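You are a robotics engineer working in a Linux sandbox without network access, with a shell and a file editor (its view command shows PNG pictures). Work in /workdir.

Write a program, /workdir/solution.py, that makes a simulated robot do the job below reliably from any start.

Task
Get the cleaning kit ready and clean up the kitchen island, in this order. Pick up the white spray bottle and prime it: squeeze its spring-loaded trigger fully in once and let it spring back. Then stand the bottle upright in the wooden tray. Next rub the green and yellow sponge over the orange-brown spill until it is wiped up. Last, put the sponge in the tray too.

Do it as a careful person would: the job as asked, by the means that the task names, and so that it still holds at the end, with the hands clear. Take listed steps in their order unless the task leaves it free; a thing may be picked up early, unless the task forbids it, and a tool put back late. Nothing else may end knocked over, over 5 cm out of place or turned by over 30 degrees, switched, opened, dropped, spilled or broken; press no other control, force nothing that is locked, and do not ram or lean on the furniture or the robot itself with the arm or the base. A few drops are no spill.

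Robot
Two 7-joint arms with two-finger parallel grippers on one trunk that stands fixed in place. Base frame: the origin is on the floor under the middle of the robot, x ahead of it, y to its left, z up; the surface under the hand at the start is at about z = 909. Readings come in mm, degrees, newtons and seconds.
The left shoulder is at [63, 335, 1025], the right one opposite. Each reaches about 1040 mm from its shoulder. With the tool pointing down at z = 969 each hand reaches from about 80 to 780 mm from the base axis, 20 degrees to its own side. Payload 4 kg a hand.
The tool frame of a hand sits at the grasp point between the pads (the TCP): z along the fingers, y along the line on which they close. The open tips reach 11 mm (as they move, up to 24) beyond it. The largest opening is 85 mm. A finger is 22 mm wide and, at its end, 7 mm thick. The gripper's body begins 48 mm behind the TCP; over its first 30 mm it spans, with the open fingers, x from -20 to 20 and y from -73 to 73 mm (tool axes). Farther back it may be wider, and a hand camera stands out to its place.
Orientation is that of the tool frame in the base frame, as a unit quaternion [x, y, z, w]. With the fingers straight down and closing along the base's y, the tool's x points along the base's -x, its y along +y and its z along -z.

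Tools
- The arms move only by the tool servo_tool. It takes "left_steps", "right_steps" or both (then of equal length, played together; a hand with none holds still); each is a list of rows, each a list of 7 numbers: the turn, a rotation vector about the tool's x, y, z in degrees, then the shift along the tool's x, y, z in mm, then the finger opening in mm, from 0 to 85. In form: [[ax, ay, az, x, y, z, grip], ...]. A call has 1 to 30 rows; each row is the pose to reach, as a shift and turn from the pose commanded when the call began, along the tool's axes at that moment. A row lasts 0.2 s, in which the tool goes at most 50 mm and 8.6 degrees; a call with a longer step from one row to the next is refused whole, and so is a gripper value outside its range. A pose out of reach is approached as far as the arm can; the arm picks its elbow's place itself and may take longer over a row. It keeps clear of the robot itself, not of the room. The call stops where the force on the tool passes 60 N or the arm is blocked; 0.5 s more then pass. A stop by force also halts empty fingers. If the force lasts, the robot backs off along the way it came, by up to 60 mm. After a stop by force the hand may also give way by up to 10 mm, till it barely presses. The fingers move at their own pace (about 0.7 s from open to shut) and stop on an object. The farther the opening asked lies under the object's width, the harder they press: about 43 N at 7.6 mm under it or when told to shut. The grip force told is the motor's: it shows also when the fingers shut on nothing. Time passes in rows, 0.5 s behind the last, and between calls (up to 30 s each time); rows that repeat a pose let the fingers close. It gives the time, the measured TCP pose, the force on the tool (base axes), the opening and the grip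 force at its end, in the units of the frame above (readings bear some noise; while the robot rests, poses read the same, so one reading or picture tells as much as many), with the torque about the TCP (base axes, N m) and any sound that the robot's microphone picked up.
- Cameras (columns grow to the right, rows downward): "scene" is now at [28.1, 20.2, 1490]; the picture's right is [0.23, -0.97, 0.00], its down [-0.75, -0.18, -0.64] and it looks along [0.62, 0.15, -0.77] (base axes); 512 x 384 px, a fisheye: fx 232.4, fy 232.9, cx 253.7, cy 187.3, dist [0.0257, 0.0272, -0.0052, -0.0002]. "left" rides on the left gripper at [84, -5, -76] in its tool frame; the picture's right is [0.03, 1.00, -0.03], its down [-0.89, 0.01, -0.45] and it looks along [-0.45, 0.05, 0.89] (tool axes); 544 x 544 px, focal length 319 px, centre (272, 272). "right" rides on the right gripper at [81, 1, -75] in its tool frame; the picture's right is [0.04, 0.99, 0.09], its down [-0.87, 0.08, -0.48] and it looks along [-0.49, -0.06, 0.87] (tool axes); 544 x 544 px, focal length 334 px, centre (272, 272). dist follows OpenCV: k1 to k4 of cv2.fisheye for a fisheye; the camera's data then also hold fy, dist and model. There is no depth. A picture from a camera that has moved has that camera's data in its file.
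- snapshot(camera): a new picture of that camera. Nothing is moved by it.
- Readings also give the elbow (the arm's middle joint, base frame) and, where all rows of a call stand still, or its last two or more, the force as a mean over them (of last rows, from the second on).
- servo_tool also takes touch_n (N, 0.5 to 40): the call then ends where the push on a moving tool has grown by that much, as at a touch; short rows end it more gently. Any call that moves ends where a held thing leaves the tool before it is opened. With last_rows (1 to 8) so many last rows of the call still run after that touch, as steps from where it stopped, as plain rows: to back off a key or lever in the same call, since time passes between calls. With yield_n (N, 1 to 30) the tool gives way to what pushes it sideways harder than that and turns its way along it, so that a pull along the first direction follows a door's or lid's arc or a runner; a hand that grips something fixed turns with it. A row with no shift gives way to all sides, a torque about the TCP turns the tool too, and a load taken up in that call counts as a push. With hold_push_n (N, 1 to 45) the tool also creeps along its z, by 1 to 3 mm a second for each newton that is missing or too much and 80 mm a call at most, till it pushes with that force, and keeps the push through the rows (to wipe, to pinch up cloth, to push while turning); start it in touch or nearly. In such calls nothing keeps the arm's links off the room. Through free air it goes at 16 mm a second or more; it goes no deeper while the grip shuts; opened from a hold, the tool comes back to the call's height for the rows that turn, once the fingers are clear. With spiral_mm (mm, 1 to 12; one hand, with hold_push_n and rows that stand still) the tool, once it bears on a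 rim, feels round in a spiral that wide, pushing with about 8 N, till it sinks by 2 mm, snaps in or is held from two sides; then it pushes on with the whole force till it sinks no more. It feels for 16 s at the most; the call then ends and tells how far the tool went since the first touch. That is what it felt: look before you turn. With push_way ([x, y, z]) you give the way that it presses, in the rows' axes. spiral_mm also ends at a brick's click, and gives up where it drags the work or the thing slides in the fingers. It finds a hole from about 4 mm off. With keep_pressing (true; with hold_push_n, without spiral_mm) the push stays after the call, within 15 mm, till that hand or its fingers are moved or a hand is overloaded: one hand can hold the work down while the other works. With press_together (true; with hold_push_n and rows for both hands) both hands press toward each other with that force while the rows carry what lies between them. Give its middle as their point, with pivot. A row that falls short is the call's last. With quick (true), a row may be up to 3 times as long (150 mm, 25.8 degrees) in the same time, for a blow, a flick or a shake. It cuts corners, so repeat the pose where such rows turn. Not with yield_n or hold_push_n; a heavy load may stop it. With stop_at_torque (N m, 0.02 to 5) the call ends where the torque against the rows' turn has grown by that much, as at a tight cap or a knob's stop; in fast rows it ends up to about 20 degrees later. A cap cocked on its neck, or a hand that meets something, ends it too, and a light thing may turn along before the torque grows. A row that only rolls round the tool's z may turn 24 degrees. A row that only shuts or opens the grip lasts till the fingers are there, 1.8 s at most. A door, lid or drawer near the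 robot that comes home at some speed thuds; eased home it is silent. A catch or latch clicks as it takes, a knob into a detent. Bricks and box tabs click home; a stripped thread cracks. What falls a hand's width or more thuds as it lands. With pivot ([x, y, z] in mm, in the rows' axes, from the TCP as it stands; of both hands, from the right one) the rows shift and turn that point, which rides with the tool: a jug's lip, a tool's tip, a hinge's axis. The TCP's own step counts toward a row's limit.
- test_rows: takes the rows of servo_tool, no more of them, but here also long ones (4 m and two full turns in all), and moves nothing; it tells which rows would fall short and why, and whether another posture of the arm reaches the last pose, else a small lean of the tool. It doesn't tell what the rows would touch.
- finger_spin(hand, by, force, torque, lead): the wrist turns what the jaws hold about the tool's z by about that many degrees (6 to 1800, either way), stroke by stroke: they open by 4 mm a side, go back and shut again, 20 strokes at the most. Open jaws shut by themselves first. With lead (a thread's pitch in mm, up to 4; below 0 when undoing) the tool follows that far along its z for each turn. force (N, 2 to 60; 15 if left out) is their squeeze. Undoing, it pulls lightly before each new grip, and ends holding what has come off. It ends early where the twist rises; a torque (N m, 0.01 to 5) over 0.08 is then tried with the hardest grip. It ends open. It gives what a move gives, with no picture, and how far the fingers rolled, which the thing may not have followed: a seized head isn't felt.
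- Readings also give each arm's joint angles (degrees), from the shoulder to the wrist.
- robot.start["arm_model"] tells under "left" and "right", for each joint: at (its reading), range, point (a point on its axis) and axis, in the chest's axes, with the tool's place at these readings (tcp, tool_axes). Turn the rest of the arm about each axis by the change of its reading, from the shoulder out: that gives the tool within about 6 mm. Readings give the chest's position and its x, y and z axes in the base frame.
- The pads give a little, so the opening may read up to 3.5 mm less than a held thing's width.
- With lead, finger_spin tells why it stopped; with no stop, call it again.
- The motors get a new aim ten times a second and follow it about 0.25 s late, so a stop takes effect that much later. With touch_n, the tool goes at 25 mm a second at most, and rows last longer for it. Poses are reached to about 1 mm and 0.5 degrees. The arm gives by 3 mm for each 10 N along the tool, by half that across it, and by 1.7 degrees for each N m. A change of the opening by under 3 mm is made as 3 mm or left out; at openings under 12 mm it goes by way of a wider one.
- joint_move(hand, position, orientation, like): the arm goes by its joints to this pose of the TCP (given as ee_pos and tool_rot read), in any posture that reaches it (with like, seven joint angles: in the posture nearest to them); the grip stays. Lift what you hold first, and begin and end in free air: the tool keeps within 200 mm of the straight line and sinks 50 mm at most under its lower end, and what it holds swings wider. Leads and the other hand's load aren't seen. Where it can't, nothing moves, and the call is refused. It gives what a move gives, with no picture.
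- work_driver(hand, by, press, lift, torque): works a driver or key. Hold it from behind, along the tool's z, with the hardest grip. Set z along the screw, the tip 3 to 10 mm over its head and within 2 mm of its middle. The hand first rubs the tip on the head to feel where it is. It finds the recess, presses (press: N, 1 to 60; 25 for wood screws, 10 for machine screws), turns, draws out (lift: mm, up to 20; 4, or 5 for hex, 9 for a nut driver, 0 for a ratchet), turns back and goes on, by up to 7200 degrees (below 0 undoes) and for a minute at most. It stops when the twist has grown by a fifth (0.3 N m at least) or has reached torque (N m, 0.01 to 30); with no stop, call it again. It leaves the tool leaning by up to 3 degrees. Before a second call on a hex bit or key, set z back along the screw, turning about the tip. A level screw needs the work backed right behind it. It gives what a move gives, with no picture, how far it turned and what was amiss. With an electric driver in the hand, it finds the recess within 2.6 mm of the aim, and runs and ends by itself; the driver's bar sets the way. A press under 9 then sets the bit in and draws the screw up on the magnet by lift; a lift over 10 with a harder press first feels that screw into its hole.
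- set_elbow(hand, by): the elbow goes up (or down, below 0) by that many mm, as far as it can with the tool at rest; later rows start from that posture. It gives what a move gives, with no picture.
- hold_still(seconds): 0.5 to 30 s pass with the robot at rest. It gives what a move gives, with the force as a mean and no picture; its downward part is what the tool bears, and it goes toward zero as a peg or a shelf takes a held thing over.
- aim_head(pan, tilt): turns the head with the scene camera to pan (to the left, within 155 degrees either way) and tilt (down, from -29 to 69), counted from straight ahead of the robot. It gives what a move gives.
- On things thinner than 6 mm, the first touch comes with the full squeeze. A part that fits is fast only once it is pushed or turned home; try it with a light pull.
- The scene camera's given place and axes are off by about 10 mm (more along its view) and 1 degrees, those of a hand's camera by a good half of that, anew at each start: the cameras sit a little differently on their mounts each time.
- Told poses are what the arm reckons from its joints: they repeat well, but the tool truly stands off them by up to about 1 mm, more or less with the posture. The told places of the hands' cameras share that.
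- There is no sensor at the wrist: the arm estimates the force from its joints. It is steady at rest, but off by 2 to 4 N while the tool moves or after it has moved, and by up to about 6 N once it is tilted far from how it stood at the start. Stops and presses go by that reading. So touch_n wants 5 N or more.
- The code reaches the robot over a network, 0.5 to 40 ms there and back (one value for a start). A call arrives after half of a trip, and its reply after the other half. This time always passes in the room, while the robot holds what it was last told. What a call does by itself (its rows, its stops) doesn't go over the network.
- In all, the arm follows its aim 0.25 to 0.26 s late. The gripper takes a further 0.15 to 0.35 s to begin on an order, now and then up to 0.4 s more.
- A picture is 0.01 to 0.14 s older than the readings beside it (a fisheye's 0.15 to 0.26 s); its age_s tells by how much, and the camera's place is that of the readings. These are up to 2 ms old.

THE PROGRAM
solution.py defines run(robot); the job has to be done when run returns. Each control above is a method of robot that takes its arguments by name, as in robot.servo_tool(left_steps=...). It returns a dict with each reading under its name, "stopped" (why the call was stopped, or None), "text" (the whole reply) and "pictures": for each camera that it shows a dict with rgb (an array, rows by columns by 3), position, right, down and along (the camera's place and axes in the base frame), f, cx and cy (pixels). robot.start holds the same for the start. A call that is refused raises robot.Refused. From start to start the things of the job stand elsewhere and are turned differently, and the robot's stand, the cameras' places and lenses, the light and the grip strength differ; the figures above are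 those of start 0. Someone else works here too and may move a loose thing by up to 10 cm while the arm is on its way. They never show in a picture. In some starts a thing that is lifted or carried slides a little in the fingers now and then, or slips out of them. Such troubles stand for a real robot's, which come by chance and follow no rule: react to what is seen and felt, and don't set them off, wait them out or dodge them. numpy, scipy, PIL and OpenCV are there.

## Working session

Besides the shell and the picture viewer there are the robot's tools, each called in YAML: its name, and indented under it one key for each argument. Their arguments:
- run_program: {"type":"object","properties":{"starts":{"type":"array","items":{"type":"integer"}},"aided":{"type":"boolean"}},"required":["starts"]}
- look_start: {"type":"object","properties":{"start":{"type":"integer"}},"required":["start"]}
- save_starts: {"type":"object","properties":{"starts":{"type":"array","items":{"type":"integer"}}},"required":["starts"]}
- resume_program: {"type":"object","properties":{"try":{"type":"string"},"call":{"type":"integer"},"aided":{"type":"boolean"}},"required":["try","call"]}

Start 0 reads:
t: 0.0
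left_ee_pos: [330.1, 180.5, 1225.3]
left_tool_rot: [0.0, 1.0, 0.0, 0.0]
left_contact_force: [0.0, 0.0, 0.0]
left_ft_torque: [0.0, 0.0, 0.0]
left_grip_width: 85.2
left_gripper_force: 0.1
left_joint angles: [30.2, 0.9, 1.6, 72.6, 0.0, 106.5, 151.3]
left_elbow: [69.1, 331.1, 1446.0]
right_ee_pos: [332.6, -174.6, 1191.2]
right_tool_rot: [-0.001, 1.0, 0.001, 0.0]
right_contact_force: [0.0, 0.0, 0.0]
right_ft_torque: [0.0, 0.0, 0.0]
right_grip_width: 85.2
right_gripper_force: 0.0
right_joint angles: [30.0, 0.6, 0.7, 79.3, -0.1, 100.1, 150.7]
right_elbow: [66.0, -333.0, 1446.0]
chest position: [0.0, -0.0, 1024.8]
chest axes: [[1.0, -0.0001, 0.0], [0.0001, 1.0, 0.0], [0.0, 0.0, 1.0]]
head pan, tilt: [13.5, 50.2]
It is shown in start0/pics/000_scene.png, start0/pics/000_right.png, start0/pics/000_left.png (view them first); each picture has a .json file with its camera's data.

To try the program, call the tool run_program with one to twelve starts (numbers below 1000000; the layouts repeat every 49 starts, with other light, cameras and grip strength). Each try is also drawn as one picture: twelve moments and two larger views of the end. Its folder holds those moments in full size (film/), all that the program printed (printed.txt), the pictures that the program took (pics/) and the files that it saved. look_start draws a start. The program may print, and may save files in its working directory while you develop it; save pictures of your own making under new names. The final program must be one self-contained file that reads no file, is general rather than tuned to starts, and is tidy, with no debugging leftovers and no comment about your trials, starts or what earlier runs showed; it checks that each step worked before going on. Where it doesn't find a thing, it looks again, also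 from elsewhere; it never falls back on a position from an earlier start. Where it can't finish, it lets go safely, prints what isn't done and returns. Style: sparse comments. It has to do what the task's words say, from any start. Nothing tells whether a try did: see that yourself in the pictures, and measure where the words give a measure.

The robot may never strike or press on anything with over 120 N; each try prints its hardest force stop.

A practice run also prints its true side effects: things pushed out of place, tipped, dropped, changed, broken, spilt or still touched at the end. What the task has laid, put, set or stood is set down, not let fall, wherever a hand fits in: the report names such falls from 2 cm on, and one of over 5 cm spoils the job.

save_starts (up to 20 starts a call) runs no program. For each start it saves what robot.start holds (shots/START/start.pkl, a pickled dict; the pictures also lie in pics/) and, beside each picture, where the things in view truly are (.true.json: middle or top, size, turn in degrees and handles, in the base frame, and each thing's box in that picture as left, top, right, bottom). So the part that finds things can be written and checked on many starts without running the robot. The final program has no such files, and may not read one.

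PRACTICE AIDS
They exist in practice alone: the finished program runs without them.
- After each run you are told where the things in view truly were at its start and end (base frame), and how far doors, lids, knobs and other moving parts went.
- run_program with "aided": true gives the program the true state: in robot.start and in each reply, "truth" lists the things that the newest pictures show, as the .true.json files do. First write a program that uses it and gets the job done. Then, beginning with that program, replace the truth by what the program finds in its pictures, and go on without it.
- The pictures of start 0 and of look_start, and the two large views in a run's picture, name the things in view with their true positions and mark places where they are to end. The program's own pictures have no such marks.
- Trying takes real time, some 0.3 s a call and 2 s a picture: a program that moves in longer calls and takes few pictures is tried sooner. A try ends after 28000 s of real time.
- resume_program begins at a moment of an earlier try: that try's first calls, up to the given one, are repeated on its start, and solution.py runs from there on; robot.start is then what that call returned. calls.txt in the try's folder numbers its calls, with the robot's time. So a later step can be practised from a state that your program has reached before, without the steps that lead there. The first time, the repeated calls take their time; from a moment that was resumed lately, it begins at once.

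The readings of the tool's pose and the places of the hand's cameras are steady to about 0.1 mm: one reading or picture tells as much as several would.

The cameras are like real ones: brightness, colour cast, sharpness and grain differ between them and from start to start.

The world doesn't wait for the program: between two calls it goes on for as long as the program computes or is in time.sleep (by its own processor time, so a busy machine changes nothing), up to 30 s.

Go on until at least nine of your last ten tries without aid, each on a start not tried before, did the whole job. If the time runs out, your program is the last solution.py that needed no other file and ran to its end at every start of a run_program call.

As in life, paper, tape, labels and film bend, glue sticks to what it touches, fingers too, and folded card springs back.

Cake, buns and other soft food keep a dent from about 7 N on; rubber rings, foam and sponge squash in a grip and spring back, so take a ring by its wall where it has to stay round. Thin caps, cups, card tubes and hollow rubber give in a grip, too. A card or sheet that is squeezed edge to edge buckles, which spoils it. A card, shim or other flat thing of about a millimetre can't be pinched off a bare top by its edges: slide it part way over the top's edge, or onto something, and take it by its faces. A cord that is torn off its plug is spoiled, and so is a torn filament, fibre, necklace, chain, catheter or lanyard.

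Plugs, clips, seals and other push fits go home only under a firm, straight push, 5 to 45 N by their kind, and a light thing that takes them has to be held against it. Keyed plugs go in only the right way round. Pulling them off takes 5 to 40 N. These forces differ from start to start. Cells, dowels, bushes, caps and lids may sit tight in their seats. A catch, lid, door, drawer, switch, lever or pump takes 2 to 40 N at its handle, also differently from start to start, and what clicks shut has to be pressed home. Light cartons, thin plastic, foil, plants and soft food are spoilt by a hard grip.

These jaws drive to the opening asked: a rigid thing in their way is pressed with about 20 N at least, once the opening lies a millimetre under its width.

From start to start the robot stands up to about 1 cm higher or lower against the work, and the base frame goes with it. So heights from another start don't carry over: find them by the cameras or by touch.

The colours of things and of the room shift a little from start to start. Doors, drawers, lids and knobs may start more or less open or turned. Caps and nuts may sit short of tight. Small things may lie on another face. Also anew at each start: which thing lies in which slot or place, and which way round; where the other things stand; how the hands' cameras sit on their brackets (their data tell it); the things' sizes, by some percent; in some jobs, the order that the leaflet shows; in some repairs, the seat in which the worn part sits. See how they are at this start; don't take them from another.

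```bash
cd /workdir && ls -laR . | head -50 && cat start0/pics/*.json; nproc; python3 -V
```

```text
.:
total 16
drwxr-xr-x  4 agent agent 4096 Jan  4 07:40 .
drwxr-xr-x 22 root  root  4096 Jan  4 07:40 ..
drwxr-xr-x  2 agent agent 4096 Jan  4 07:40 pics
drwxr-xr-x  3 agent agent 4096 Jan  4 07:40 start0

./pics:
total 8
drwxr-xr-x 2 agent agent 4096 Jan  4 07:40 .
drwxr-xr-x 4 agent agent 4096 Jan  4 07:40 ..

./start0:
total 12
drwxr-xr-x 3 agent agent 4096 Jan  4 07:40 .
drwxr-xr-x 4 agent agent 4096 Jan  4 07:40 ..
drwxr-xr-x 2 agent agent 4096 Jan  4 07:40 pics

./start0/pics:
total 936
drwxr-xr-x 2 agent agent   4096 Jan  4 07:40 .
drwxr-xr-x 3 agent agent   4096 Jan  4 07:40 ..
-rw-r--r-- 1 agent agent    196 Jan  1  1970 000_left.json
-rw-r--r-- 1 agent agent 346730 Jan  1  1970 000_left.png
-rw-r--r-- 1 agent agent    198 Jan  1  1970 000_right.json
-rw-r--r-- 1 agent agent 322239 Jan  1  1970 000_right.png
-rw-r--r-- 1 agent agent    271 Jan  1  1970 000_scene.json
-rw-r--r-- 1 agent agent 263479 Jan  1  1970 000_scene.png
{"position": [246.6, 175.9, 1301.4], "right": [-0.0341, 0.9987, 0.0359], "down": [0.8917, 0.0141, 0.4523], "along": [0.4513, 0.0475, -0.8911], "f": 319.3, "cx": 272.0, "cy": 272.0, "age_s": 0.099}{"position": [251.2, -173.9, 1266.5], "right": [-0.0438, 0.9951, -0.0887], "down": [0.8717, 0.0815, 0.4832], "along": [0.4881, -0.0561, -0.871], "f": 334.5, "cx": 272.0, "cy": 272.0, "age_s": 0.116}{"position": [28.1, 20.2, 1490.0], "right": [0.2338, -0.9723, 0.0], "down": [-0.7475, -0.1797, -0.6395], "along": [0.6218, 0.1495, -0.7688], "f": 232.4, "cx": 253.7, "cy": 187.3, "fy": 232.9, "dist": [0.0257, 0.0272, -0.0052, -0.0002], "model": "fisheye", "age_s": 0.192}2
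Python 3.13.15
```

View /workdir/start0/pics/000_scene.png

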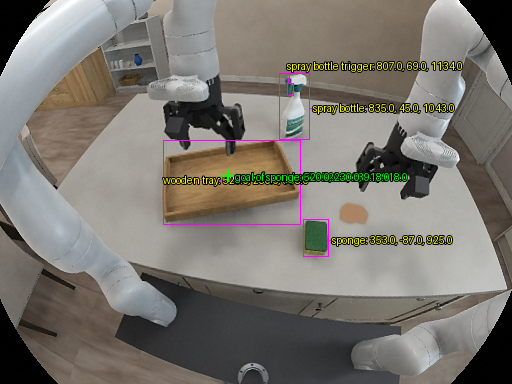

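View /workdir/start0/pics/000_right.png

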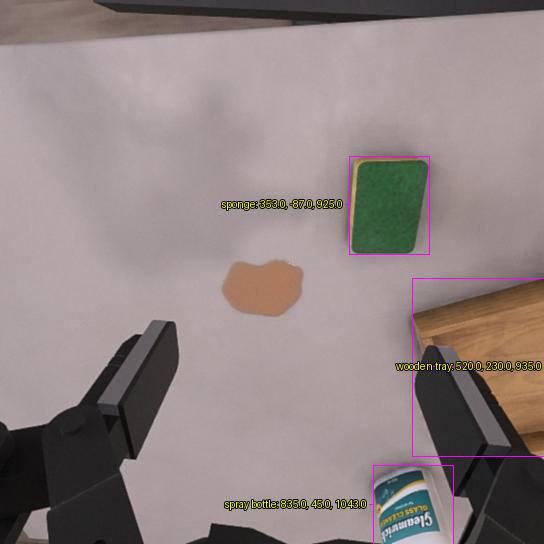

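View /workdir/start0/pics/000_left.png

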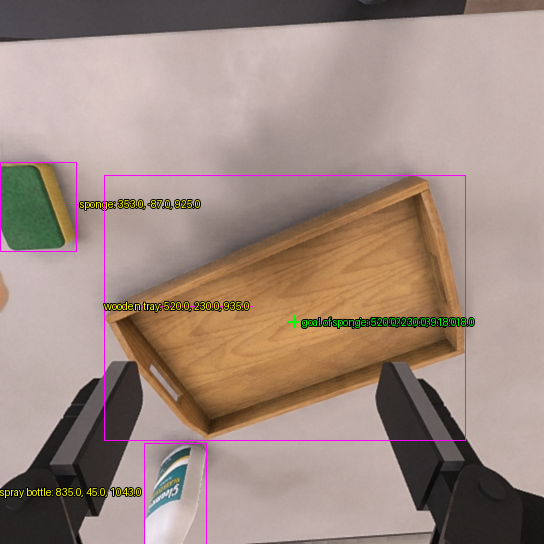

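save_starts:
  starts: [0,1,2,3,4,5,6,7,8,9,10,11,12,13,14,15,16,17,18,19]

```text
shots/0: start.pkl, pics/000_scene.true.json, pics/000_right.true.json, pics/000_left.true.json
shots/1: start.pkl, pics/000_scene.true.json, pics/000_right.true.json, pics/000_left.true.json
shots/2: start.pkl, pics/000_scene.true.json, pics/000_right.true.json, pics/000_left.true.json
shots/3: start.pkl, pics/000_scene.true.json, pics/000_right.true.json, pics/000_left.true.json
shots/4: start.pkl, pics/000_scene.true.json, pics/000_right.true.json, pics/000_left.true.json
shots/5: start.pkl, pics/000_scene.true.json, pics/000_right.true.json, pics/000_left.true.json
shots/6: start.pkl, pics/000_scene.true.json, pics/000_right.true.json, pics/000_left.true.json
shots/7: start.pkl, pics/000_scene.true.json, pics/000_right.true.json, pics/000_left.true.json
shots/8: start.pkl, pics/000_scene.true.json, pics/000_right.true.json, pics/000_left.true.json
shots/9: start.pkl, pics/000_scene.true.json, pics/000_right.true.json, pics/000_left.true.json
shots/10: start.pkl, pics/000_scene.true.json, pics/000_right.true.json, pics/000_left.true.json
shots/11: start.pkl, pics/000_scene.true.json, pics/000_right.true.json, pics/000_left.true.json
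shots/12: start.pkl, pics/000_scene.true.json, pics/000_right.true.json, pics/000_left.true.json
shots/13: start.pkl, pics/000_scene.true.json, pics/000_right.true.json, pics/000_left.true.json
shots/14: start.pkl, pics/000_scene.true.json, pics/000_right.true.json, pics/000_left.true.json
shots/15: start.pkl, pics/000_scene.true.json, pics/000_right.true.json, pics/000_left.true.json
shots/16: start.pkl, pics/000_scene.true.json, pics/000_right.true.json, pics/000_left.true.json
shots/17: start.pkl, pics/000_scene.true.json, pics/000_right.true.json, pics/000_left.true.json
shots/18: start.pkl, pics/000_scene.true.json, pics/000_right.true.json, pics/000_left.true.json
shots/19: start.pkl, pics/000_scene.true.json, pics/000_right.true.json, pics/000_left.true.json
```

```bash
cd /workdir && ls shots/0/pics; cat shots/0/pics/000_scene.true.json; echo; python3 -c "
import pickle,pprint
d=pickle.load(open('shots/0/start.pkl','rb'))
for k,v in d.items():
    if k=='pictures':
        for c,p in v.items(): print(c,{a:(b if a!='rgb' else b.shape) for a,b in p.items()})
    else: print(k, repr(v))
"
```

```text
000_left.json
000_left.png
000_left.true.json
000_right.json
000_right.png
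000_right.true.json
000_scene.json
000_scene.png
000_scene.true.json
{"time_s": 0.0, "things": [{"name": "spray bottle", "centre": [835.0, 45.0, 1043.0], "size": [111.0, 58.0, 270.0], "yaw": -41.0, "tilt": 0, "foot_top_z": [909.0, 1178.0], "box": [279, 73, 309, 139]}, {"name": "spray bottle trigger", "centre": [807.0, 69.0, 1134.0], "handles": [[802.0, 74.0, 1129.0]], "moves": "turns", "axis": [-0.65, -0.76, 0.0], "pivot": [810.0, 66.0, 1157.0], "now": -0.0, "shut_open": [0.0, 20.0], "box": [287, 83, 293, 95]}, {"name": "serving tray", "top": [520.0, 230.0, 918.0], "size": [396.0, 240.0], "yaw": -64.0}, {"name": "sponge", "centre": [353.0, -87.0, 925.0], "corners": [[305.0, -61.0, 938.0], [310.0, -121.0, 912.0], [400.0, -113.0, 912.0], [395.0, -54.0, 912.0]], "top_z": 940.0, "box": [303, 219, 328, 256]}, {"name": "wooden tray", "centre": [520.0, 230.0, 935.0], "size": [429.0, 271.0, 53.0], "yaw": -64.0, "tilt": 0, "foot_top_z": [909.0, 962.0], "handles": [[428.0, 418.0, 957.0], [612.0, 42.0, 957.0]], "box": [163, 140, 300, 224]}]}
stopped None
text 't: 0.0\nleft_ee_pos: [330.1, 180.5, 1225.3]\nleft_tool_rot: [0.0, 1.0, 0.0, 0.0]\nleft_contact_force: [0.0, 0.0, 0.0]\nleft_ft_torque: [0.0, 0.0, 0.0]\nleft_grip_width: 85.2\nleft_gripper_force: 0.1\nleft_joint angles: [30.2, 0.9, 1.6, 72.6, 0.0, 106.5, 151.3]\nleft_elbow: [69.1, 331.1, 1446.0]\nright_ee_pos: [332.6, -174.6, 1191.2]\nright_tool_rot: [-0.001, 1.0, 0.001, 0.0]\nright_contact_force: [0.0, 0.0, 0.0]\nright_ft_torque: [0.0, 0.0, 0.0]\nright_grip_width: 85.2\nright_gripper_force: 0.0\nright_joint angles: [30.0, 0.6, 0.7, 79.3, -0.1, 100.1, 150.7]\nright_elbow: [66.0, -333.0, 1446.0]\nchest position: [0.0, -0.0, 1024.8]\nchest axes: [[1.0, -0.0001, 0.0], [0.0001, 1.0, 0.0], [0.0, 0.0, 1.0]]\nhead pan, tilt: [13.5, 50.2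]'
t 0.0
left_ee_pos [330.1, 180.5, 1225.3]
left_tool_rot [0.0, 1.0, 0.0, 0.0]
left_contact_force [0.0, 0.0, 0.0]
left_ft_torque [0.0, 0.0, 0.0]
left_grip_width 85.2
left_gripper_force 0.1
left_joint angles [30.2, 0.9, 1.6, 72.6, 0.0, 106.5, 151.3]
left_elbow [69.1, 331.1, 1446.0]
right_ee_pos [332.6, -174.6, 1191.2]
right_tool_rot [-0.001, 1.0, 0.001, 0.0]
right_contact_force [0.0, 0.0, 0.0]
right_ft_torque [0.0, 0.0, 0.0]
right_grip_width 85.2
right_gripper_force 0.0
right_joint angles [30.0, 0.6, 0.7, 79.3, -0.1, 100.1, 150.7]
right_elbow [66.0, -333.0, 1446.0]
chest position [0.0, -0.0, 1024.8]
chest axes [[1.0, -0.0001, 0.0], [0.0001, 1.0, 0.0], [0.0, 0.0, 1.0]]
head pan, tilt [13.5, 50.2]
scene {'position': array([  28.1,   20.2, 1490. ]), 'right': array([ 0.2338, -0.9723,  0.    ]), 'down': array([-0.7475, -0.1797, -0.6395]), 'along': array([ 0.6218,  0.1495, -0.7688]), 'f': 232.4, 'cx': 253.7, 'cy': 187.3, 'fy': 232.9, 'dist': array([ 0.0257,  0.0272, -0.0052, -0.0002]), 'model': 'fisheye', 'age_s': 0.192, 'rgb': (384, 512, 3)}
right {'position': array([ 251.2, -173.9, 1266.5]), 'right': array([-0.0438,  0.9951, -0.0887]), 'down': array([0.8717, 0.0815, 0.4832]), 'along': array([ 0.4881, -0.0561, -0.871 ]), 'f': 334.5, 'cx': 272.0, 'cy': 272.0, 'age_s': 0.116, 'rgb': (544, 544, 3)}
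left {'position': array([ 246.6,  175.9, 1301.4]), 'right': array([-0.0341,  0.9987,  0.0359]), 'down': array([0.8917, 0.0141, 0.4523]), 'along': array([ 0.4513,  0.0475, -0.8911]), 'f': 319.3, 'cx': 272.0, 'cy': 272.0, 'age_s': 0.099, 'rgb': (544, 544, 3)}
arm_model {'left': {'at': [30.24, 0.94, 1.56, 72.55, -0.03, 106.51, 151.34], 'range': [[-175.0, 175.0], [-126.0, 126.0], [-175.0, 175.0], [2.0, 145.0], [-175.0, 175.0], [-117.0, 117.0], [-175.0, 175.0]], 'point': [[60.0, 330.0, -128.4], [62.7, 334.6, 0.0], [68.9, 338.4, 210.4], [68.8, 331.1, 420.7], [241.1, 229.6, 479.9], [330.1, 180.7, 510.0], [330.0, 180.5, 342.6]], 'axis': [[0.0, 0.0, -1.0], [0.5037, 0.8639, 0.0], [0.0142, -0.0083, 0.9999], [0.4799, 0.8773, 0.0004], [0.8411, -0.4602, 0.2841], [0.48, 0.8772, -0.0001], [-0.0002, 0.0, -1.0]], 'slides': [False, False, False, False, False, False, False], 'tcp': [330.0, 180.5, 200.5], 'tool_axes': [[-1.0, 0.0004, 0.0002], [0.0004, 1.0, 0.0], [-0.0002, 0.0, -1.0]]}, 'right': {'at': [30.02, 0.55, 0.67, 79.31, -0.08, 100.12, 150.69], 'range': [[-175.0, 175.0], [-126.0, 126.0], [-175.0, 175.0], [2.0, 145.0], [-175.0, 175.0], [-117.0, 117.0], [-175.0, 175.0]], 'point': [[60.0, -330.0, -128.4], [62.7, -334.7, 0.0], [67.6, -339.2, 210.4], [66.3, -332.6, 420.7], [242.0, -226.5, 457.4], [332.8, -175.2, 476.1], [332.6, -174.8, 308.6]], 'axis': [[0.0, 0.0, 1.0], [-0.5003, 0.8659, 0.0], [-0.0084, -0.0048, -1.0], [-0.4901, 0.8716, -0.0001], [-0.858, -0.4825, -0.176], [-0.4904, 0.8715, 0.0013], [0.0004, -0.0013, 1.0]], 'slides': [False, False, False, False, False, False, False], 'tcp': [332.6, -174.6, 166.6], 'tool_axes': [[-1.0, -0.001, 0.0004], [-0.001, 1.0, 0.0013], [-0.0004, 0.0013, -1.0]]}}
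```

```bash
cd /workdir && mkdir -p dev && python3 -c "
from PIL import Image
import pickle
for b in range(0,20,12):
    ims=[Image.fromarray(pickle.load(open(f'shots/{i}/start.pkl','rb'))['pictures']['scene']['rgb']) for i in range(b,min(b+12,20))]
    W=Image.new('RGB',(512*4,384*3))
    for k,im in enumerate(ims): W.paste(im,(k%4*512,k//4*384))
    W.save(f'dev/m{b}.png')
"
```

```text
(no output)
```

View /workdir/dev/m0.png

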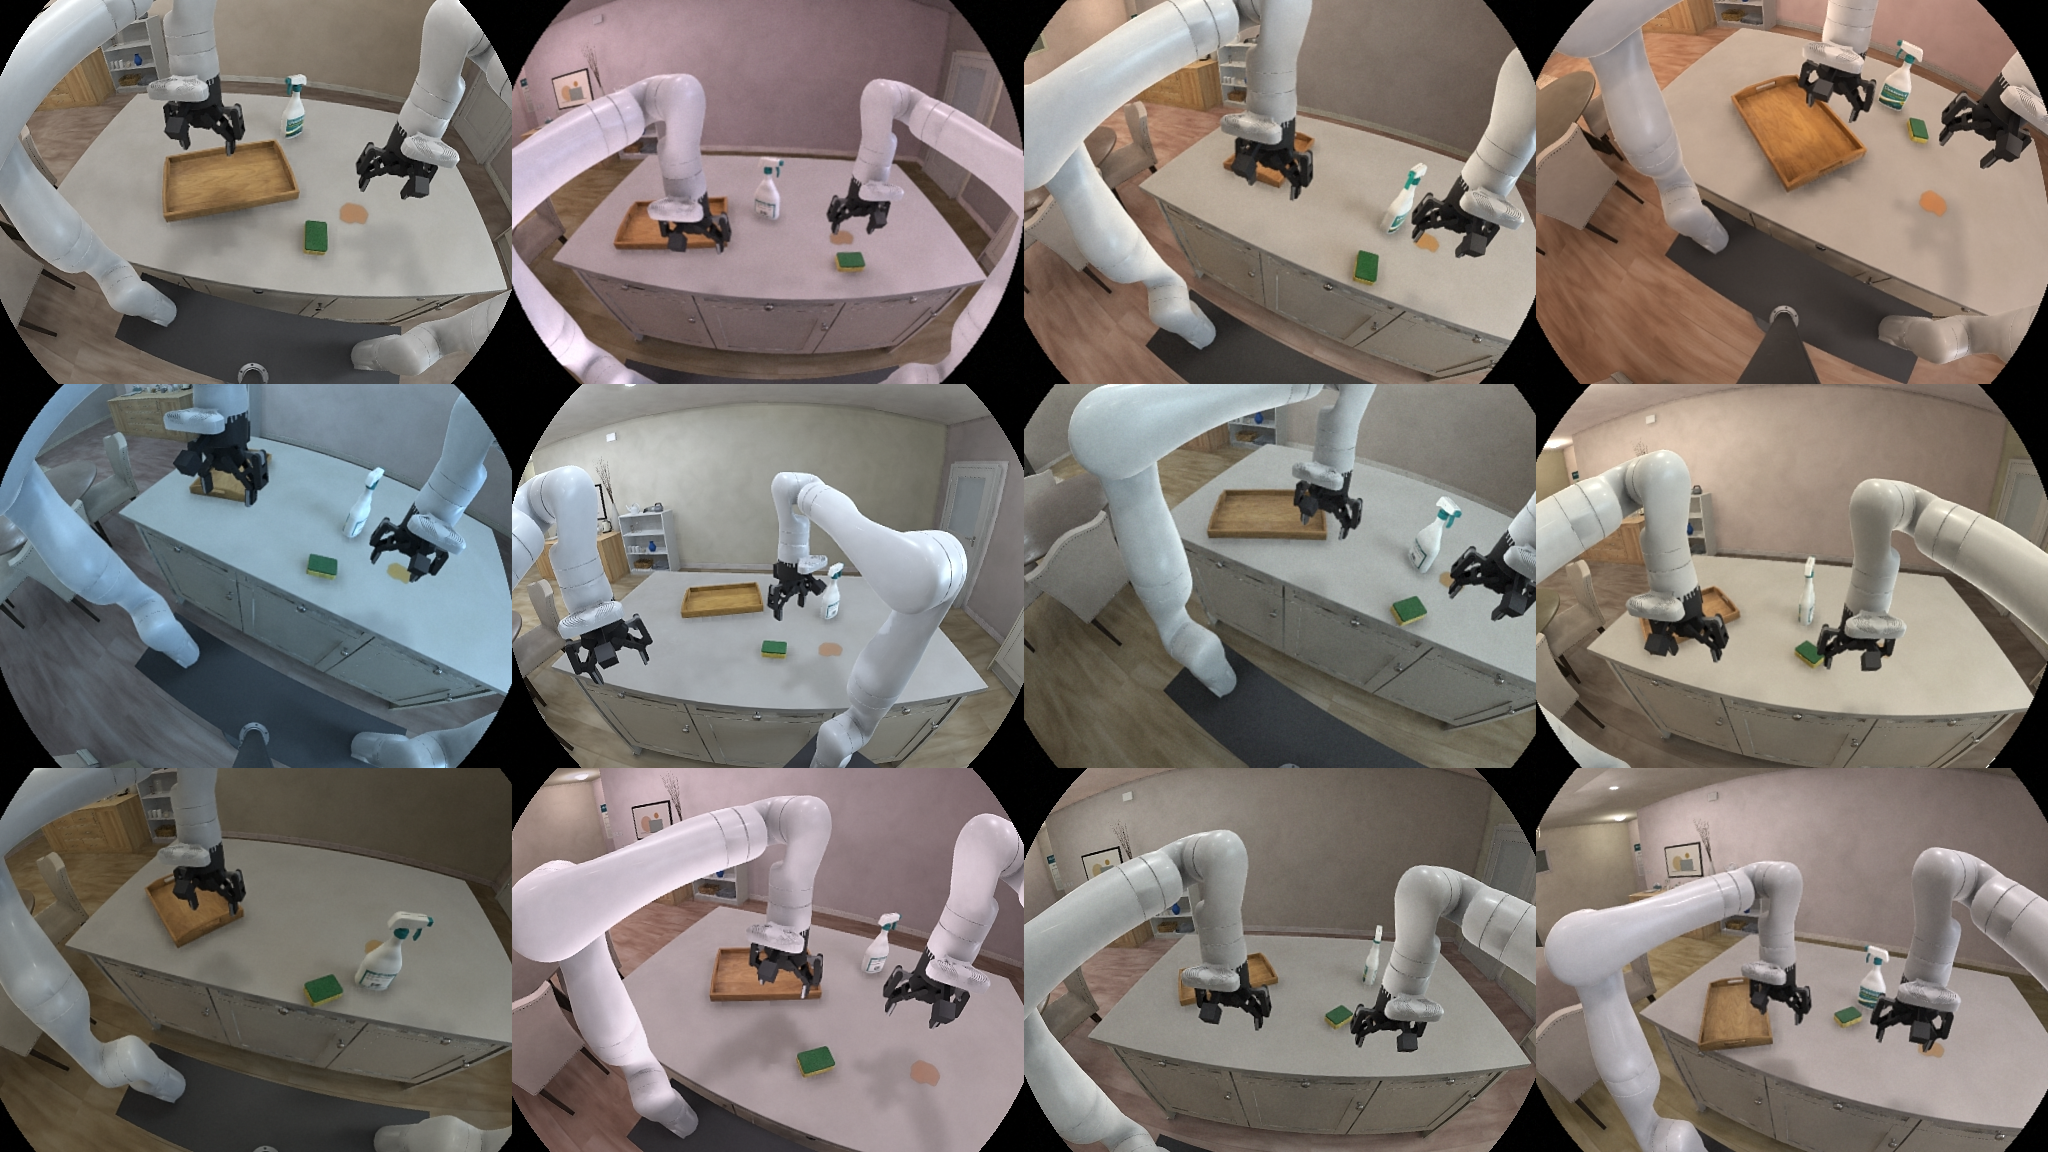

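View /workdir/dev/m12.png

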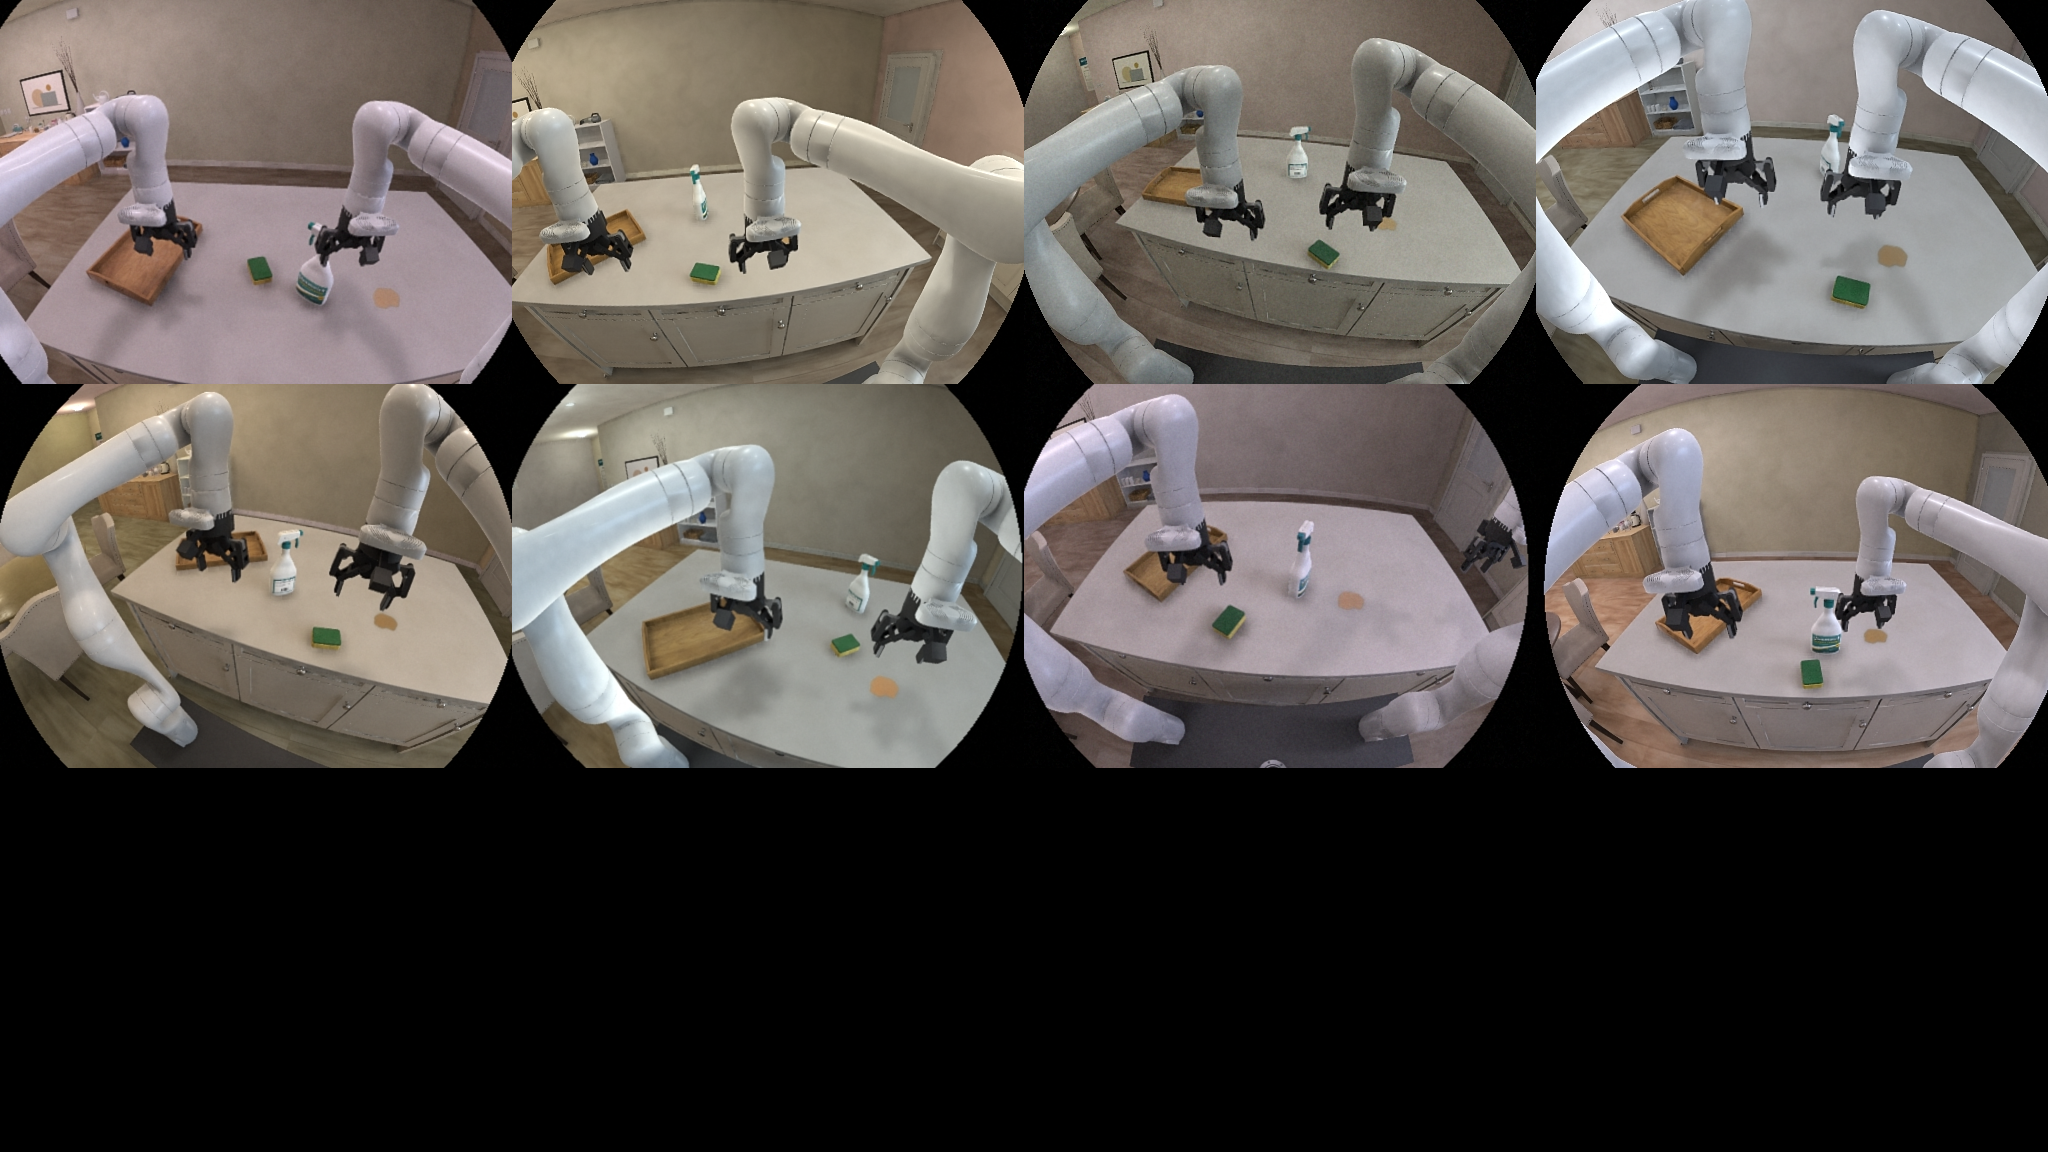

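```bash
cd /workdir && cat > dev/tab.py <<'E'
import json,pickle,glob,os,numpy as np
for i in sorted(int(x) for x in os.listdir('shots')):
    T={}
    for f in glob.glob(f'shots/{i}/pics/*.true.json'):
        for t in json.load(open(f))['things']: T[t['name']]=t
    d=pickle.load(open(f'shots/{i}/start.pkl','rb'))
    b=T.get('spray bottle',{});tr=T.get('wooden tray',{});s=T.get('sponge',{});g=T.get('spray bottle trigger',{})
    I=lambda v:None if v is None else [int(x) for x in v]
    rel=None
    if b and g:
        a=np.radians(b['yaw']);R=np.array([[np.cos(a),np.sin(a),0],[-np.sin(a),np.cos(a),0],[0,0,1]])
        o=np.array(b['centre'][:2]+[b['foot_top_z'][0]])
        rel=[I(np.round(R@(np.array(p)-o))) for p in (g['pivot'],g['handles'][0])]
    print(i,'B',I(b.get('centre')),I(b.get('size')),b.get('yaw'),I(b.get('foot_top_z')),rel,'T',I(tr.get('centre')),I(tr.get('size')),tr.get('yaw'),'S',I(s.get('centre')),s.get('top_z'), set(T)-{'spray bottle','wooden tray','sponge','spray bottle trigger','serving tray'} or '')
for i in sorted(int(x) for x in os.listdir('shots')):
    d=pickle.load(open(f'shots/{i}/start.pkl','rb'))
    print(i,I(d['left_ee_pos']),d['left_tool_rot'],I(d['right_ee_pos']),d['right_tool_rot'],I(d['chest position']),d['head pan, tilt'],I(d['pictures']['scene']['position']),[int(d['pictures'][c]['f']) for c in ('scene','left','right')])
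E
python3 dev/tab.py
```

```text
0 B [835, 45, 1043] [111, 58, 270] -41.0 [909, 1178] [[-33, -1, 248], [-44, 0, 220]] T [520, 230, 935] [429, 271, 53] -64.0 S [353, -87, 925] 940.0 
1 B [766, -5, 1050] [111, 58, 270] 65.0 [915, 1184] None T None None None S [496, -294, 931] 946.0 
2 B [648, -101, 1036] [111, 58, 270] -28.0 [901, 1171] [[-33, 1, 248], [-44, 0, 220]] T None None None S [430, -49, 917] 933.0 
3 B [813, -17, 1039] [111, 58, 270] -89.0 [904, 1174] [[-32, 1, 248], [-43, 1, 220]] T [500, 264, 929] [445, 286, 51] -124.0 S [716, -152, 920] 936.0 
4 B [733, 1, 1039] [111, 58, 270] 160.0 [904, 1174] None T None None None S [484, 52, 920] 936.0 
5 B [454, -867, 1041] [111, 58, 270] 85.0 [906, 1176] None T None None None S [459, -492, 923] 938.0 
6 B [728, -35, 1042] [111, 58, 270] 36.0 [907, 1177] [[-32, 0, 248], [-43, 0, 220]] T None None None S [495, -55, 924] 939.0 
7 B [819, -33, 1049] [111, 58, 270] 168.0 [914, 1184] None T None None None S [598, -48, 930] 946.0 
8 B [476, -190, 1043] [111, 58, 270] 96.0 [908, 1178] [[-32, -1, 248], [-43, 0, 220]] T None None None S [403, -43, 925] 940.0 
9 B [878, -90, 1047] [111, 58, 270] 129.0 [912, 1182] [[-32, 0, 248], [-43, 0, 220]] T [646, 325, 936] [399, 289, 48] 118.0 S [352, 27, 928] 944.0 
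10 B [946, -262, 1043] [111, 58, 270] 166.0 [908, 1178] None T None None None S [657, -98, 924] 940.0 
11 B [845, 41, 1042] [111, 58, 270] -102.0 [907, 1176] None T [591, 544, 930] [400, 260, 47] -145.0 S [724, 110, 923] 938.0 
12 B [498, -183, 1036] [111, 58, 270] -131.0 [902, 1171] [[-33, 1, 248], [-44, 0, 220]] T [634, 404, 928] [391, 285, 53] -13.0 S [582, -19, 918] 933.0 
13 B [951, 50, 1043] [111, 58, 270] -9.0 [908, 1178] None T None None None S [561, 46, 925] 940.0 
14 B [994, 17, 1045] [111, 58, 270] 101.0 [911, 1180] None T None None None S [489, -96, 927] 942.0 
15 B [837, -105, 1054] [111, 58, 270] 23.0 [919, 1189] [[-33, 0, 248], [-43, 0, 220]] T [517, 448, 946] [389, 298, 53] -116.0 S [295, -143, 936] 951.0 
16 B [673, 248, 1052] [111, 58, 270] 132.0 [917, 1187] None T None None None S [500, 22, 933] 949.0 
17 B [863, -146, 1040] [111, 58, 270] 41.0 [905, 1174] [[-33, -1, 248], [-43, -1, 220]] T [499, 440, 931] [448, 275, 53] 137.0 S [604, -101, 921] 936.0 {'middle island unit drawer'}
18 B [532, -99, 1045] [111, 58, 270] -27.0 [910, 1180] [[-33, 0, 248], [-44, 0, 220]] T None None None S [385, 130, 926] 942.0 {'far island unit drawer', 'middle island unit drawer'}
19 B [574, -130, 1040] [111, 58, 270] -96.0 [905, 1175] [[-33, 1, 248], [-44, 0, 220]] T None None None S [458, -67, 922] 937.0 {'middle island unit drawer'}
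0 [330, 180, 1225] [0.0, 1.0, 0.0, 0.0] [332, -174, 1191] [-0.001, 1.0, 0.001, 0.0] [0, 0, 1024] [13.5, 50.2] [28, 20, 1490] [232, 319, 334]
1 [344, 150, 1169] [0.001, 1.0, 0.001, 0.0] [409, -208, 1169] [-0.001, 1.0, -0.001, 0.001] [0, 0, 1025] [1.7, 32.4] [46, 3, 1519] [221, 377, 362]
2 [316, 203, 1223] [-0.002, 1.0, 0.0, -0.001] [352, -131, 1192] [0.0, 1.0, 0.0, 0.0] [0, 0, 1024] [27.8, 42.8] [27, 43, 1501] [224, 354, 371]
3 [360, 109, 1159] [-0.001, 1.0, 0.0, 0.001] [342, -155, 1219] [0.0, 1.0, 0.0, 0.0] [0, 0, 1024] [29.6, 64.7] [2, 33, 1470] [225, 332, 387]
4 [286, 244, 1248] [0.0, 1.0, 0.0, 0.002] [363, -94, 1159] [-0.001, 1.0, -0.001, 0.0] [0, 0, 1024] [29.7, 54.9] [14, 40, 1483] [223, 320, 371]
5 [376, -10, 1230] [-0.001, 1.0, -0.001, 0.001] [333, -429, 1204] [0.0, 1.0, 0.0, 0.0] [0, 0, 1024] [-43.8, 24.7] [20, -73, 1533] [216, 352, 358]
6 [402, 221, 1162] [0.0, 1.0, -0.001, 0.0] [358, -114, 1190] [0.0, 1.0, 0.0, 0.0] [0, 0, 1024] [34.2, 51.5] [14, 47, 1488] [238, 338, 320]
7 [322, 193, 1206] [0.001, 1.0, 0.0, 0.0] [359, -112, 1169] [0.0, 1.0, 0.001, 0.0] [0, 0, 1024] [4.5, 29.6] [47, 8, 1524] [223, 333, 389]
8 [393, 237, 1163] [0.0, 1.0, 0.0, 0.0] [328, -553, 1163] [0.0, 1.0, 0.002, 0.0] [0, 0, 1024] [14.8, 50.8] [27, 21, 1489] [230, 342, 374]
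9 [347, 142, 1186] [0.0, 1.0, 0.0, 0.0] [355, -122, 1203] [0.0, 1.0, 0.0, 0.0] [0, 0, 1024] [24.6, 38.8] [32, 40, 1508] [226, 313, 318]
10 [338, 163, 1196] [0.001, 1.0, 0.0, 0.0] [348, -140, 1162] [0.001, 1.0, 0.001, -0.001] [0, 0, 1024] [9.0, 32.2] [44, 16, 1519] [219, 337, 364]
11 [397, 232, 1161] [-0.001, 1.0, 0.0, 0.001] [373, -47, 1198] [-0.001, 1.0, 0.0, 0.0] [0, 0, 1024] [24.1, 26.7] [40, 42, 1529] [232, 356, 336]
12 [415, 196, 1157] [0.0, 1.0, 0.0, 0.0] [412, -203, 1157] [0.0, 1.0, 0.0, 0.0] [0, 0, 1024] [2.8, 29.9] [47, 5, 1524] [234, 343, 375]
13 [391, 242, 1185] [-0.002, 1.0, 0.001, 0.002] [358, -112, 1163] [0.001, 1.0, 0.0, 0.0] [0, 0, 1024] [-13.4, 28.5] [45, -24, 1526] [213, 314, 348]
14 [347, 144, 1165] [0.0, 1.0, 0.0, 0.0] [359, -113, 1207] [0.001, 1.0, 0.001, 0.001] [0, 0, 1024] [5.9, 36.3] [43, 10, 1512] [217, 374, 363]
15 [354, 125, 1197] [0.0, 1.0, 0.0, 0.0] [360, -106, 1174] [0.0, 1.0, 0.0, 0.0] [0, 0, 1024] [4.9, 42.3] [38, 8, 1502] [220, 326, 326]
16 [345, 303, 1216] [0.0, 1.0, -0.001, 0.001] [376, -3, 1238] [0.002, 1.0, 0.0, 0.0] [0, 0, 1024] [26.6, 40.3] [30, 43, 1505] [211, 330, 334]
17 [336, 168, 1192] [0.0, 1.0, 0.0, -0.001] [344, -150, 1202] [0.0, 1.0, 0.0, 0.0] [0, 0, 1024] [19.3, 30.0] [41, 34, 1523] [210, 362, 366]
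18 [343, 154, 1165] [0.0, 1.0, 0.0, -0.001] [335, -545, 1206] [0.0, 1.0, -0.001, 0.003] [0, 0, 1024] [-0.5, 45.9] [35, 0, 1496] [213, 396, 354]
19 [343, 152, 1235] [0.0, 1.0, 0.0, 0.0] [419, -188, 1161] [0.0, 1.0, -0.001, 0.001] [0, 0, 1024] [-4.4, 31.1] [46, -8, 1522] [213, 348, 326]
```

save_starts:
  starts: [20,21,22,23,24,25,26,27,28,29,30,31,32,33,34,35,36,37,38,39]

```text
shots/20: start.pkl, pics/000_scene.true.json, pics/000_right.true.json, pics/000_left.true.json
shots/21: start.pkl, pics/000_scene.true.json, pics/000_right.true.json, pics/000_left.true.json
shots/22: start.pkl, pics/000_scene.true.json, pics/000_right.true.json, pics/000_left.true.json
shots/23: start.pkl, pics/000_scene.true.json, pics/000_right.true.json, pics/000_left.true.json
shots/24: start.pkl, pics/000_scene.true.json, pics/000_right.true.json, pics/000_left.true.json
shots/25: start.pkl, pics/000_scene.true.json, pics/000_right.true.json, pics/000_left.true.json
shots/26: start.pkl, pics/000_scene.true.json, pics/000_right.true.json, pics/000_left.true.json
shots/27: start.pkl, pics/000_scene.true.json, pics/000_right.true.json, pics/000_left.true.json
shots/28: start.pkl, pics/000_scene.true.json, pics/000_right.true.json, pics/000_left.true.json
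shots/29: start.pkl, pics/000_scene.true.json, pics/000_right.true.json, pics/000_left.true.json
shots/30: start.pkl, pics/000_scene.true.json, pics/000_right.true.json, pics/000_left.true.json
shots/31: start.pkl, pics/000_scene.true.json, pics/000_right.true.json, pics/000_left.true.json
shots/32: start.pkl, pics/000_scene.true.json, pics/000_right.true.json, pics/000_left.true.json
shots/33: start.pkl, pics/000_scene.true.json, pics/000_right.true.json, pics/000_left.true.json
shots/34: start.pkl, pics/000_scene.true.json, pics/000_right.true.json, pics/000_left.true.json
shots/35: start.pkl, pics/000_scene.true.json, pics/000_right.true.json, pics/000_left.true.json
shots/36: start.pkl, pics/000_scene.true.json, pics/000_right.true.json, pics/000_left.true.json
shots/37: start.pkl, pics/000_scene.true.json, pics/000_right.true.json, pics/000_left.true.json
shots/38: start.pkl, pics/000_scene.true.json, pics/000_right.true.json, pics/000_left.true.json
shots/39: start.pkl, pics/000_scene.true.json, pics/000_right.true.json, pics/000_left.true.json
```

save_starts:
  starts: [40,41,42,43,44,45,46,47,48,49,54,98]

```text
shots/40: start.pkl, pics/000_scene.true.json, pics/000_right.true.json, pics/000_left.true.json
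shots/41: start.pkl, pics/000_scene.true.json, pics/000_right.true.json, pics/000_left.true.json
shots/42: start.pkl, pics/000_scene.true.json, pics/000_right.true.json, pics/000_left.true.json
shots/43: start.pkl, pics/000_scene.true.json, pics/000_right.true.json, pics/000_left.true.json
shots/44: start.pkl, pics/000_scene.true.json, pics/000_right.true.json, pics/000_left.true.json
shots/45: start.pkl, pics/000_scene.true.json, pics/000_right.true.json, pics/000_left.true.json
shots/46: start.pkl, pics/000_scene.true.json, pics/000_right.true.json, pics/000_left.true.json
shots/47: start.pkl, pics/000_scene.true.json, pics/000_right.true.json, pics/000_left.true.json
shots/48: start.pkl, pics/000_scene.true.json, pics/000_right.true.json, pics/000_left.true.json
shots/49: start.pkl, pics/000_scene.true.json, pics/000_right.true.json, pics/000_left.true.json
shots/54: start.pkl, pics/000_scene.true.json, pics/000_right.true.json, pics/000_left.true.json
shots/98: start.pkl, pics/000_scene.true.json, pics/000_right.true.json, pics/000_left.true.json
```

```bash
cd /workdir && python3 dev/tab.py | awk '$1>=20' | sed 's/\[111, 58, 270\] //; s/None None None/-/' | cut -c1-170 | head -32; python3 -c "
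from PIL import Image
import pickle
ids=list(range(20,49))+[49,54,98]
ims=[Image.fromarray(pickle.load(open(f'shots/{i}/start.pkl','rb'))['pictures']['scene']['rgb']).resize((340,255)) for i in ids]
W=Image.new('RGB',(340*6,255*6))
for k,im in enumerate(ims): W.paste(im,(k%6*340,k//6*255))
W.save(f'dev/m.png')
for i in ids:
    d=pickle.load(open(f'shots/{i}/start.pkl','rb'));print(i,[int(x) for x in d['left_ee_pos']+d['right_ee_pos']+d['head pan, tilt']],end='; ')
"
```

```text
20 B [710, 131, 1052] 179.0 [917, 1187] None T - S [605, -66, 933] 949.0 
21 B [973, -6, 1042] 137.0 [907, 1176] None T - S [837, 135, 923] 938.0 
22 B [743, 139, 1048] 33.0 [913, 1182] [[-32, 0, 248], [-44, 0, 220]] T - S [744, -133, 929] 944.0 
23 B [681, 12, 1054] 162.0 [919, 1188] None T - S [497, 27, 935] 950.0 
24 B [854, 183, 1041] 101.0 [906, 1176] None T [603, 339, 931] [428, 285, 49] -82.0 S [599, -102, 922] 938.0 
25 B [808, 72, 1036] 102.0 [901, 1171] None T - S [474, 30, 917] 933.0 
26 B [645, -104, 1041] -34.0 [906, 1176] [[-33, 1, 248], [-44, 1, 220]] T - S [427, -4, 922] 938.0 {'middle island unit drawer'}
27 B [589, 14, 1042] 56.0 [907, 1177] [[-32, 0, 248], [-44, 1, 220]] T [499, 415, 931] [432, 293, 47] 177.0 S [438, 62, 923] 939.0 
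28 B [833, -210, 1053] 121.0 [918, 1188] None T - S [494, -144, 935] 950.0 
29 B [806, -326, 1040] 98.0 [905, 1175] None T - S [658, -218, 921] 937.0 
30 B [701, 68, 1050] -82.0 [915, 1185] [[-32, 0, 248], [-43, 0, 220]] T [556, 549, 939] [413, 277, 48] 108.0 S [524, 238, 931] 947.0 
31 B [901, 8, 1042] 20.0 [907, 1177] [[-32, 0, 248], [-44, 0, 220]] T [519, 384, 933] [437, 275, 50] 176.0 S [720, -199, 924] 939.0 
32 B [551, -209, 1039] 108.0 [905, 1174] [[-33, 0, 248], [-43, -1, 220]] T - S [467, -11, 921] 936.0 
33 B [605, 14, 1036] 45.0 [901, 1171] [[-33, 0, 248], [-43, -1, 220]] T [555, 437, 926] [406, 294, 49] -126.0 S [447, -218, 918] 933.0 
34 B [802, -93, 1046] 5.0 [911, 1181] [[-32, 0, 248], [-43, 0, 220]] T [666, 221, 938] [405, 272, 53] -143.0 S [431, -153, 927] 943.0 
35 B [592, -51, 1051] 29.0 [916, 1186] [[-32, 0, 248], [-43, 0, 220]] T - S [430, -51, 933] 948.0 
36 B [916, 167, 1045] -79.0 [910, 1180] None T - S [404, -16, 926] 942.0 
37 B [743, -211, 1040] 25.0 [905, 1175] [[-32, 0, 248], [-43, -1, 220]] T - S [543, 3, 921] 937.0 
38 B [585, -192, 1049] -12.0 [914, 1183] [[-32, 0, 248], [-43, 1, 220]] T - S [554, -28, 930] 945.0 
39 B [608, 163, 1046] 175.0 [911, 1181] None T [512, 571, 935] [445, 290, 48] 92.0 S [475, -36, 927] 943.0 
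40 B [791, -196, 1040] -138.0 [905, 1175] [[-33, 0, 248], [-43, 0, 220]] T - S [294, -121, 921] 937.0 {'middle island unit drawer'}
41 B [907, -82, 1050] 91.0 [915, 1185] None T [667, 414, 940] [409, 274, 50] 173.0 S [508, -200, 931] 947.0 
42 B [725, 159, 1044] -127.0 [909, 1179] None T - S [705, -16, 925] 941.0 
43 B [895, -25, 1051] -89.0 [916, 1186] None T - S [590, -19, 932] 948.0 
44 B [836, -61, 1040] -42.0 [905, 1175] [[-33, 0, 248], [-43, 0, 220]] T - S [581, -62, 921] 937.0 
45 B [750, -279, 1041] 0.0 [906, 1175] [[-33, 0, 248], [-44, 0, 220]] T - S [504, -217, 922] 937.0 
46 B [822, -258, 1055] -50.0 [920, 1190] [[-33, 0, 248], [-43, 0, 220]] T - S [417, -44, 936] 952.0 
47 B [723, -94, 1043] 36.0 [908, 1178] [[-33, 0, 248], [-44, 0, 220]] T - S [535, -102, 925] 940.0 
48 B [730, -88, 1044] -24.0 [909, 1179] [[-32, 0, 248], [-43, 1, 220]] T - S [605, -147, 925] 941.0 
49 B [835, 45, 1043] -41.0 [909, 1178] [[-33, -1, 248], [-44, 0, 220]] T [520, 230, 935] [429, 271, 53] -64.0 S [353, -87, 925] 940.0 
54 B [454, -867, 1041] 85.0 [906, 1176] None T - S [459, -492, 923] 938.0 
98 B [835, 45, 1043] -41.0 [909, 1178] [[-33, -1, 248], [-44, 0, 220]] T [520, 230, 935] [429, 271, 53] -64.0 S [353, -87, 925] 940.0 
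20 [364, 279, 1197, 365, -88, 1172, 13, 28]; 21 [315, 205, 1202, 367, -80, 1161, 5, 47]; 22 [325, 187, 1193, 366, -84, 1168, -2, 31]; 23 [370, 273, 1197, 372, -54, 1172, 17, 48]; 24 [312, 209, 1232, 366, -84, 1160, 19, 41]; 25 [302, 224, 1238, 353, -129, 1155, 18, 23]; 26 [327, 182, 1197, 418, -188, 1161, 15, 45]; 27 [318, 199, 1202, 365, -88, 1161, 22, 56]; 28 [344, 151, 1172, 408, -211, 1173, 2, 23]; 29 [370, 66, 1159, 314, -206, 1218, -2, 38]; 30 [357, 290, 1169, 375, -29, 1198, 35, 40]; 31 [352, 130, 1193, 363, -96, 1162, 14, 57]; 32 [344, 150, 1160, 300, -584, 1204, 20, 47]; 33 [400, 227, 1156, 363, -97, 1156, 33, 54]; 34 [367, 78, 1166, 403, -219, 1166, 22, 41]; 35 [334, 171, 1228, 339, -161, 1202, -4, 58]; 36 [311, 212, 1221, 367, -77, 1164, 4, 44]; 37 [357, 119, 1208, 342, -155, 1201, -4, 42]; 38 [340, 160, 1168, 395, -233, 1168, 21, 31]; 39 [377, 263, 1165, 368, -73, 1187, 28, 50]; 40 [362, 102, 1159, 400, -225, 1159, 19, 40]; 41 [410, 207, 1169, 352, -130, 1169, -6, 47]; 42 [368, 275, 1163, 457, -39, 1163, 2, 32]; 43 [380, 258, 1200, 362, -100, 1170, 24, 31]; 44 [391, 241, 1159, 353, -127, 1190, 25, 23]; 45 [367, 80, 1200, 407, -214, 1161, 19, 25]; 46 [360, 108, 1173, 392, -239, 1174, 14, 53]; 47 [408, 211, 1164, 347, -144, 1194, 23, 63]; 48 [402, 222, 1164, 355, -123, 1164, 27, 61]; 49 [347, 144, 1164, 417, -193, 1164, 19, 52]; 54 [458, -37, 1161, 329, -432, 1206, -35, 24]; 98 [358, 115, 1164, 333, -174, 1208, 32, 59]; 
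```

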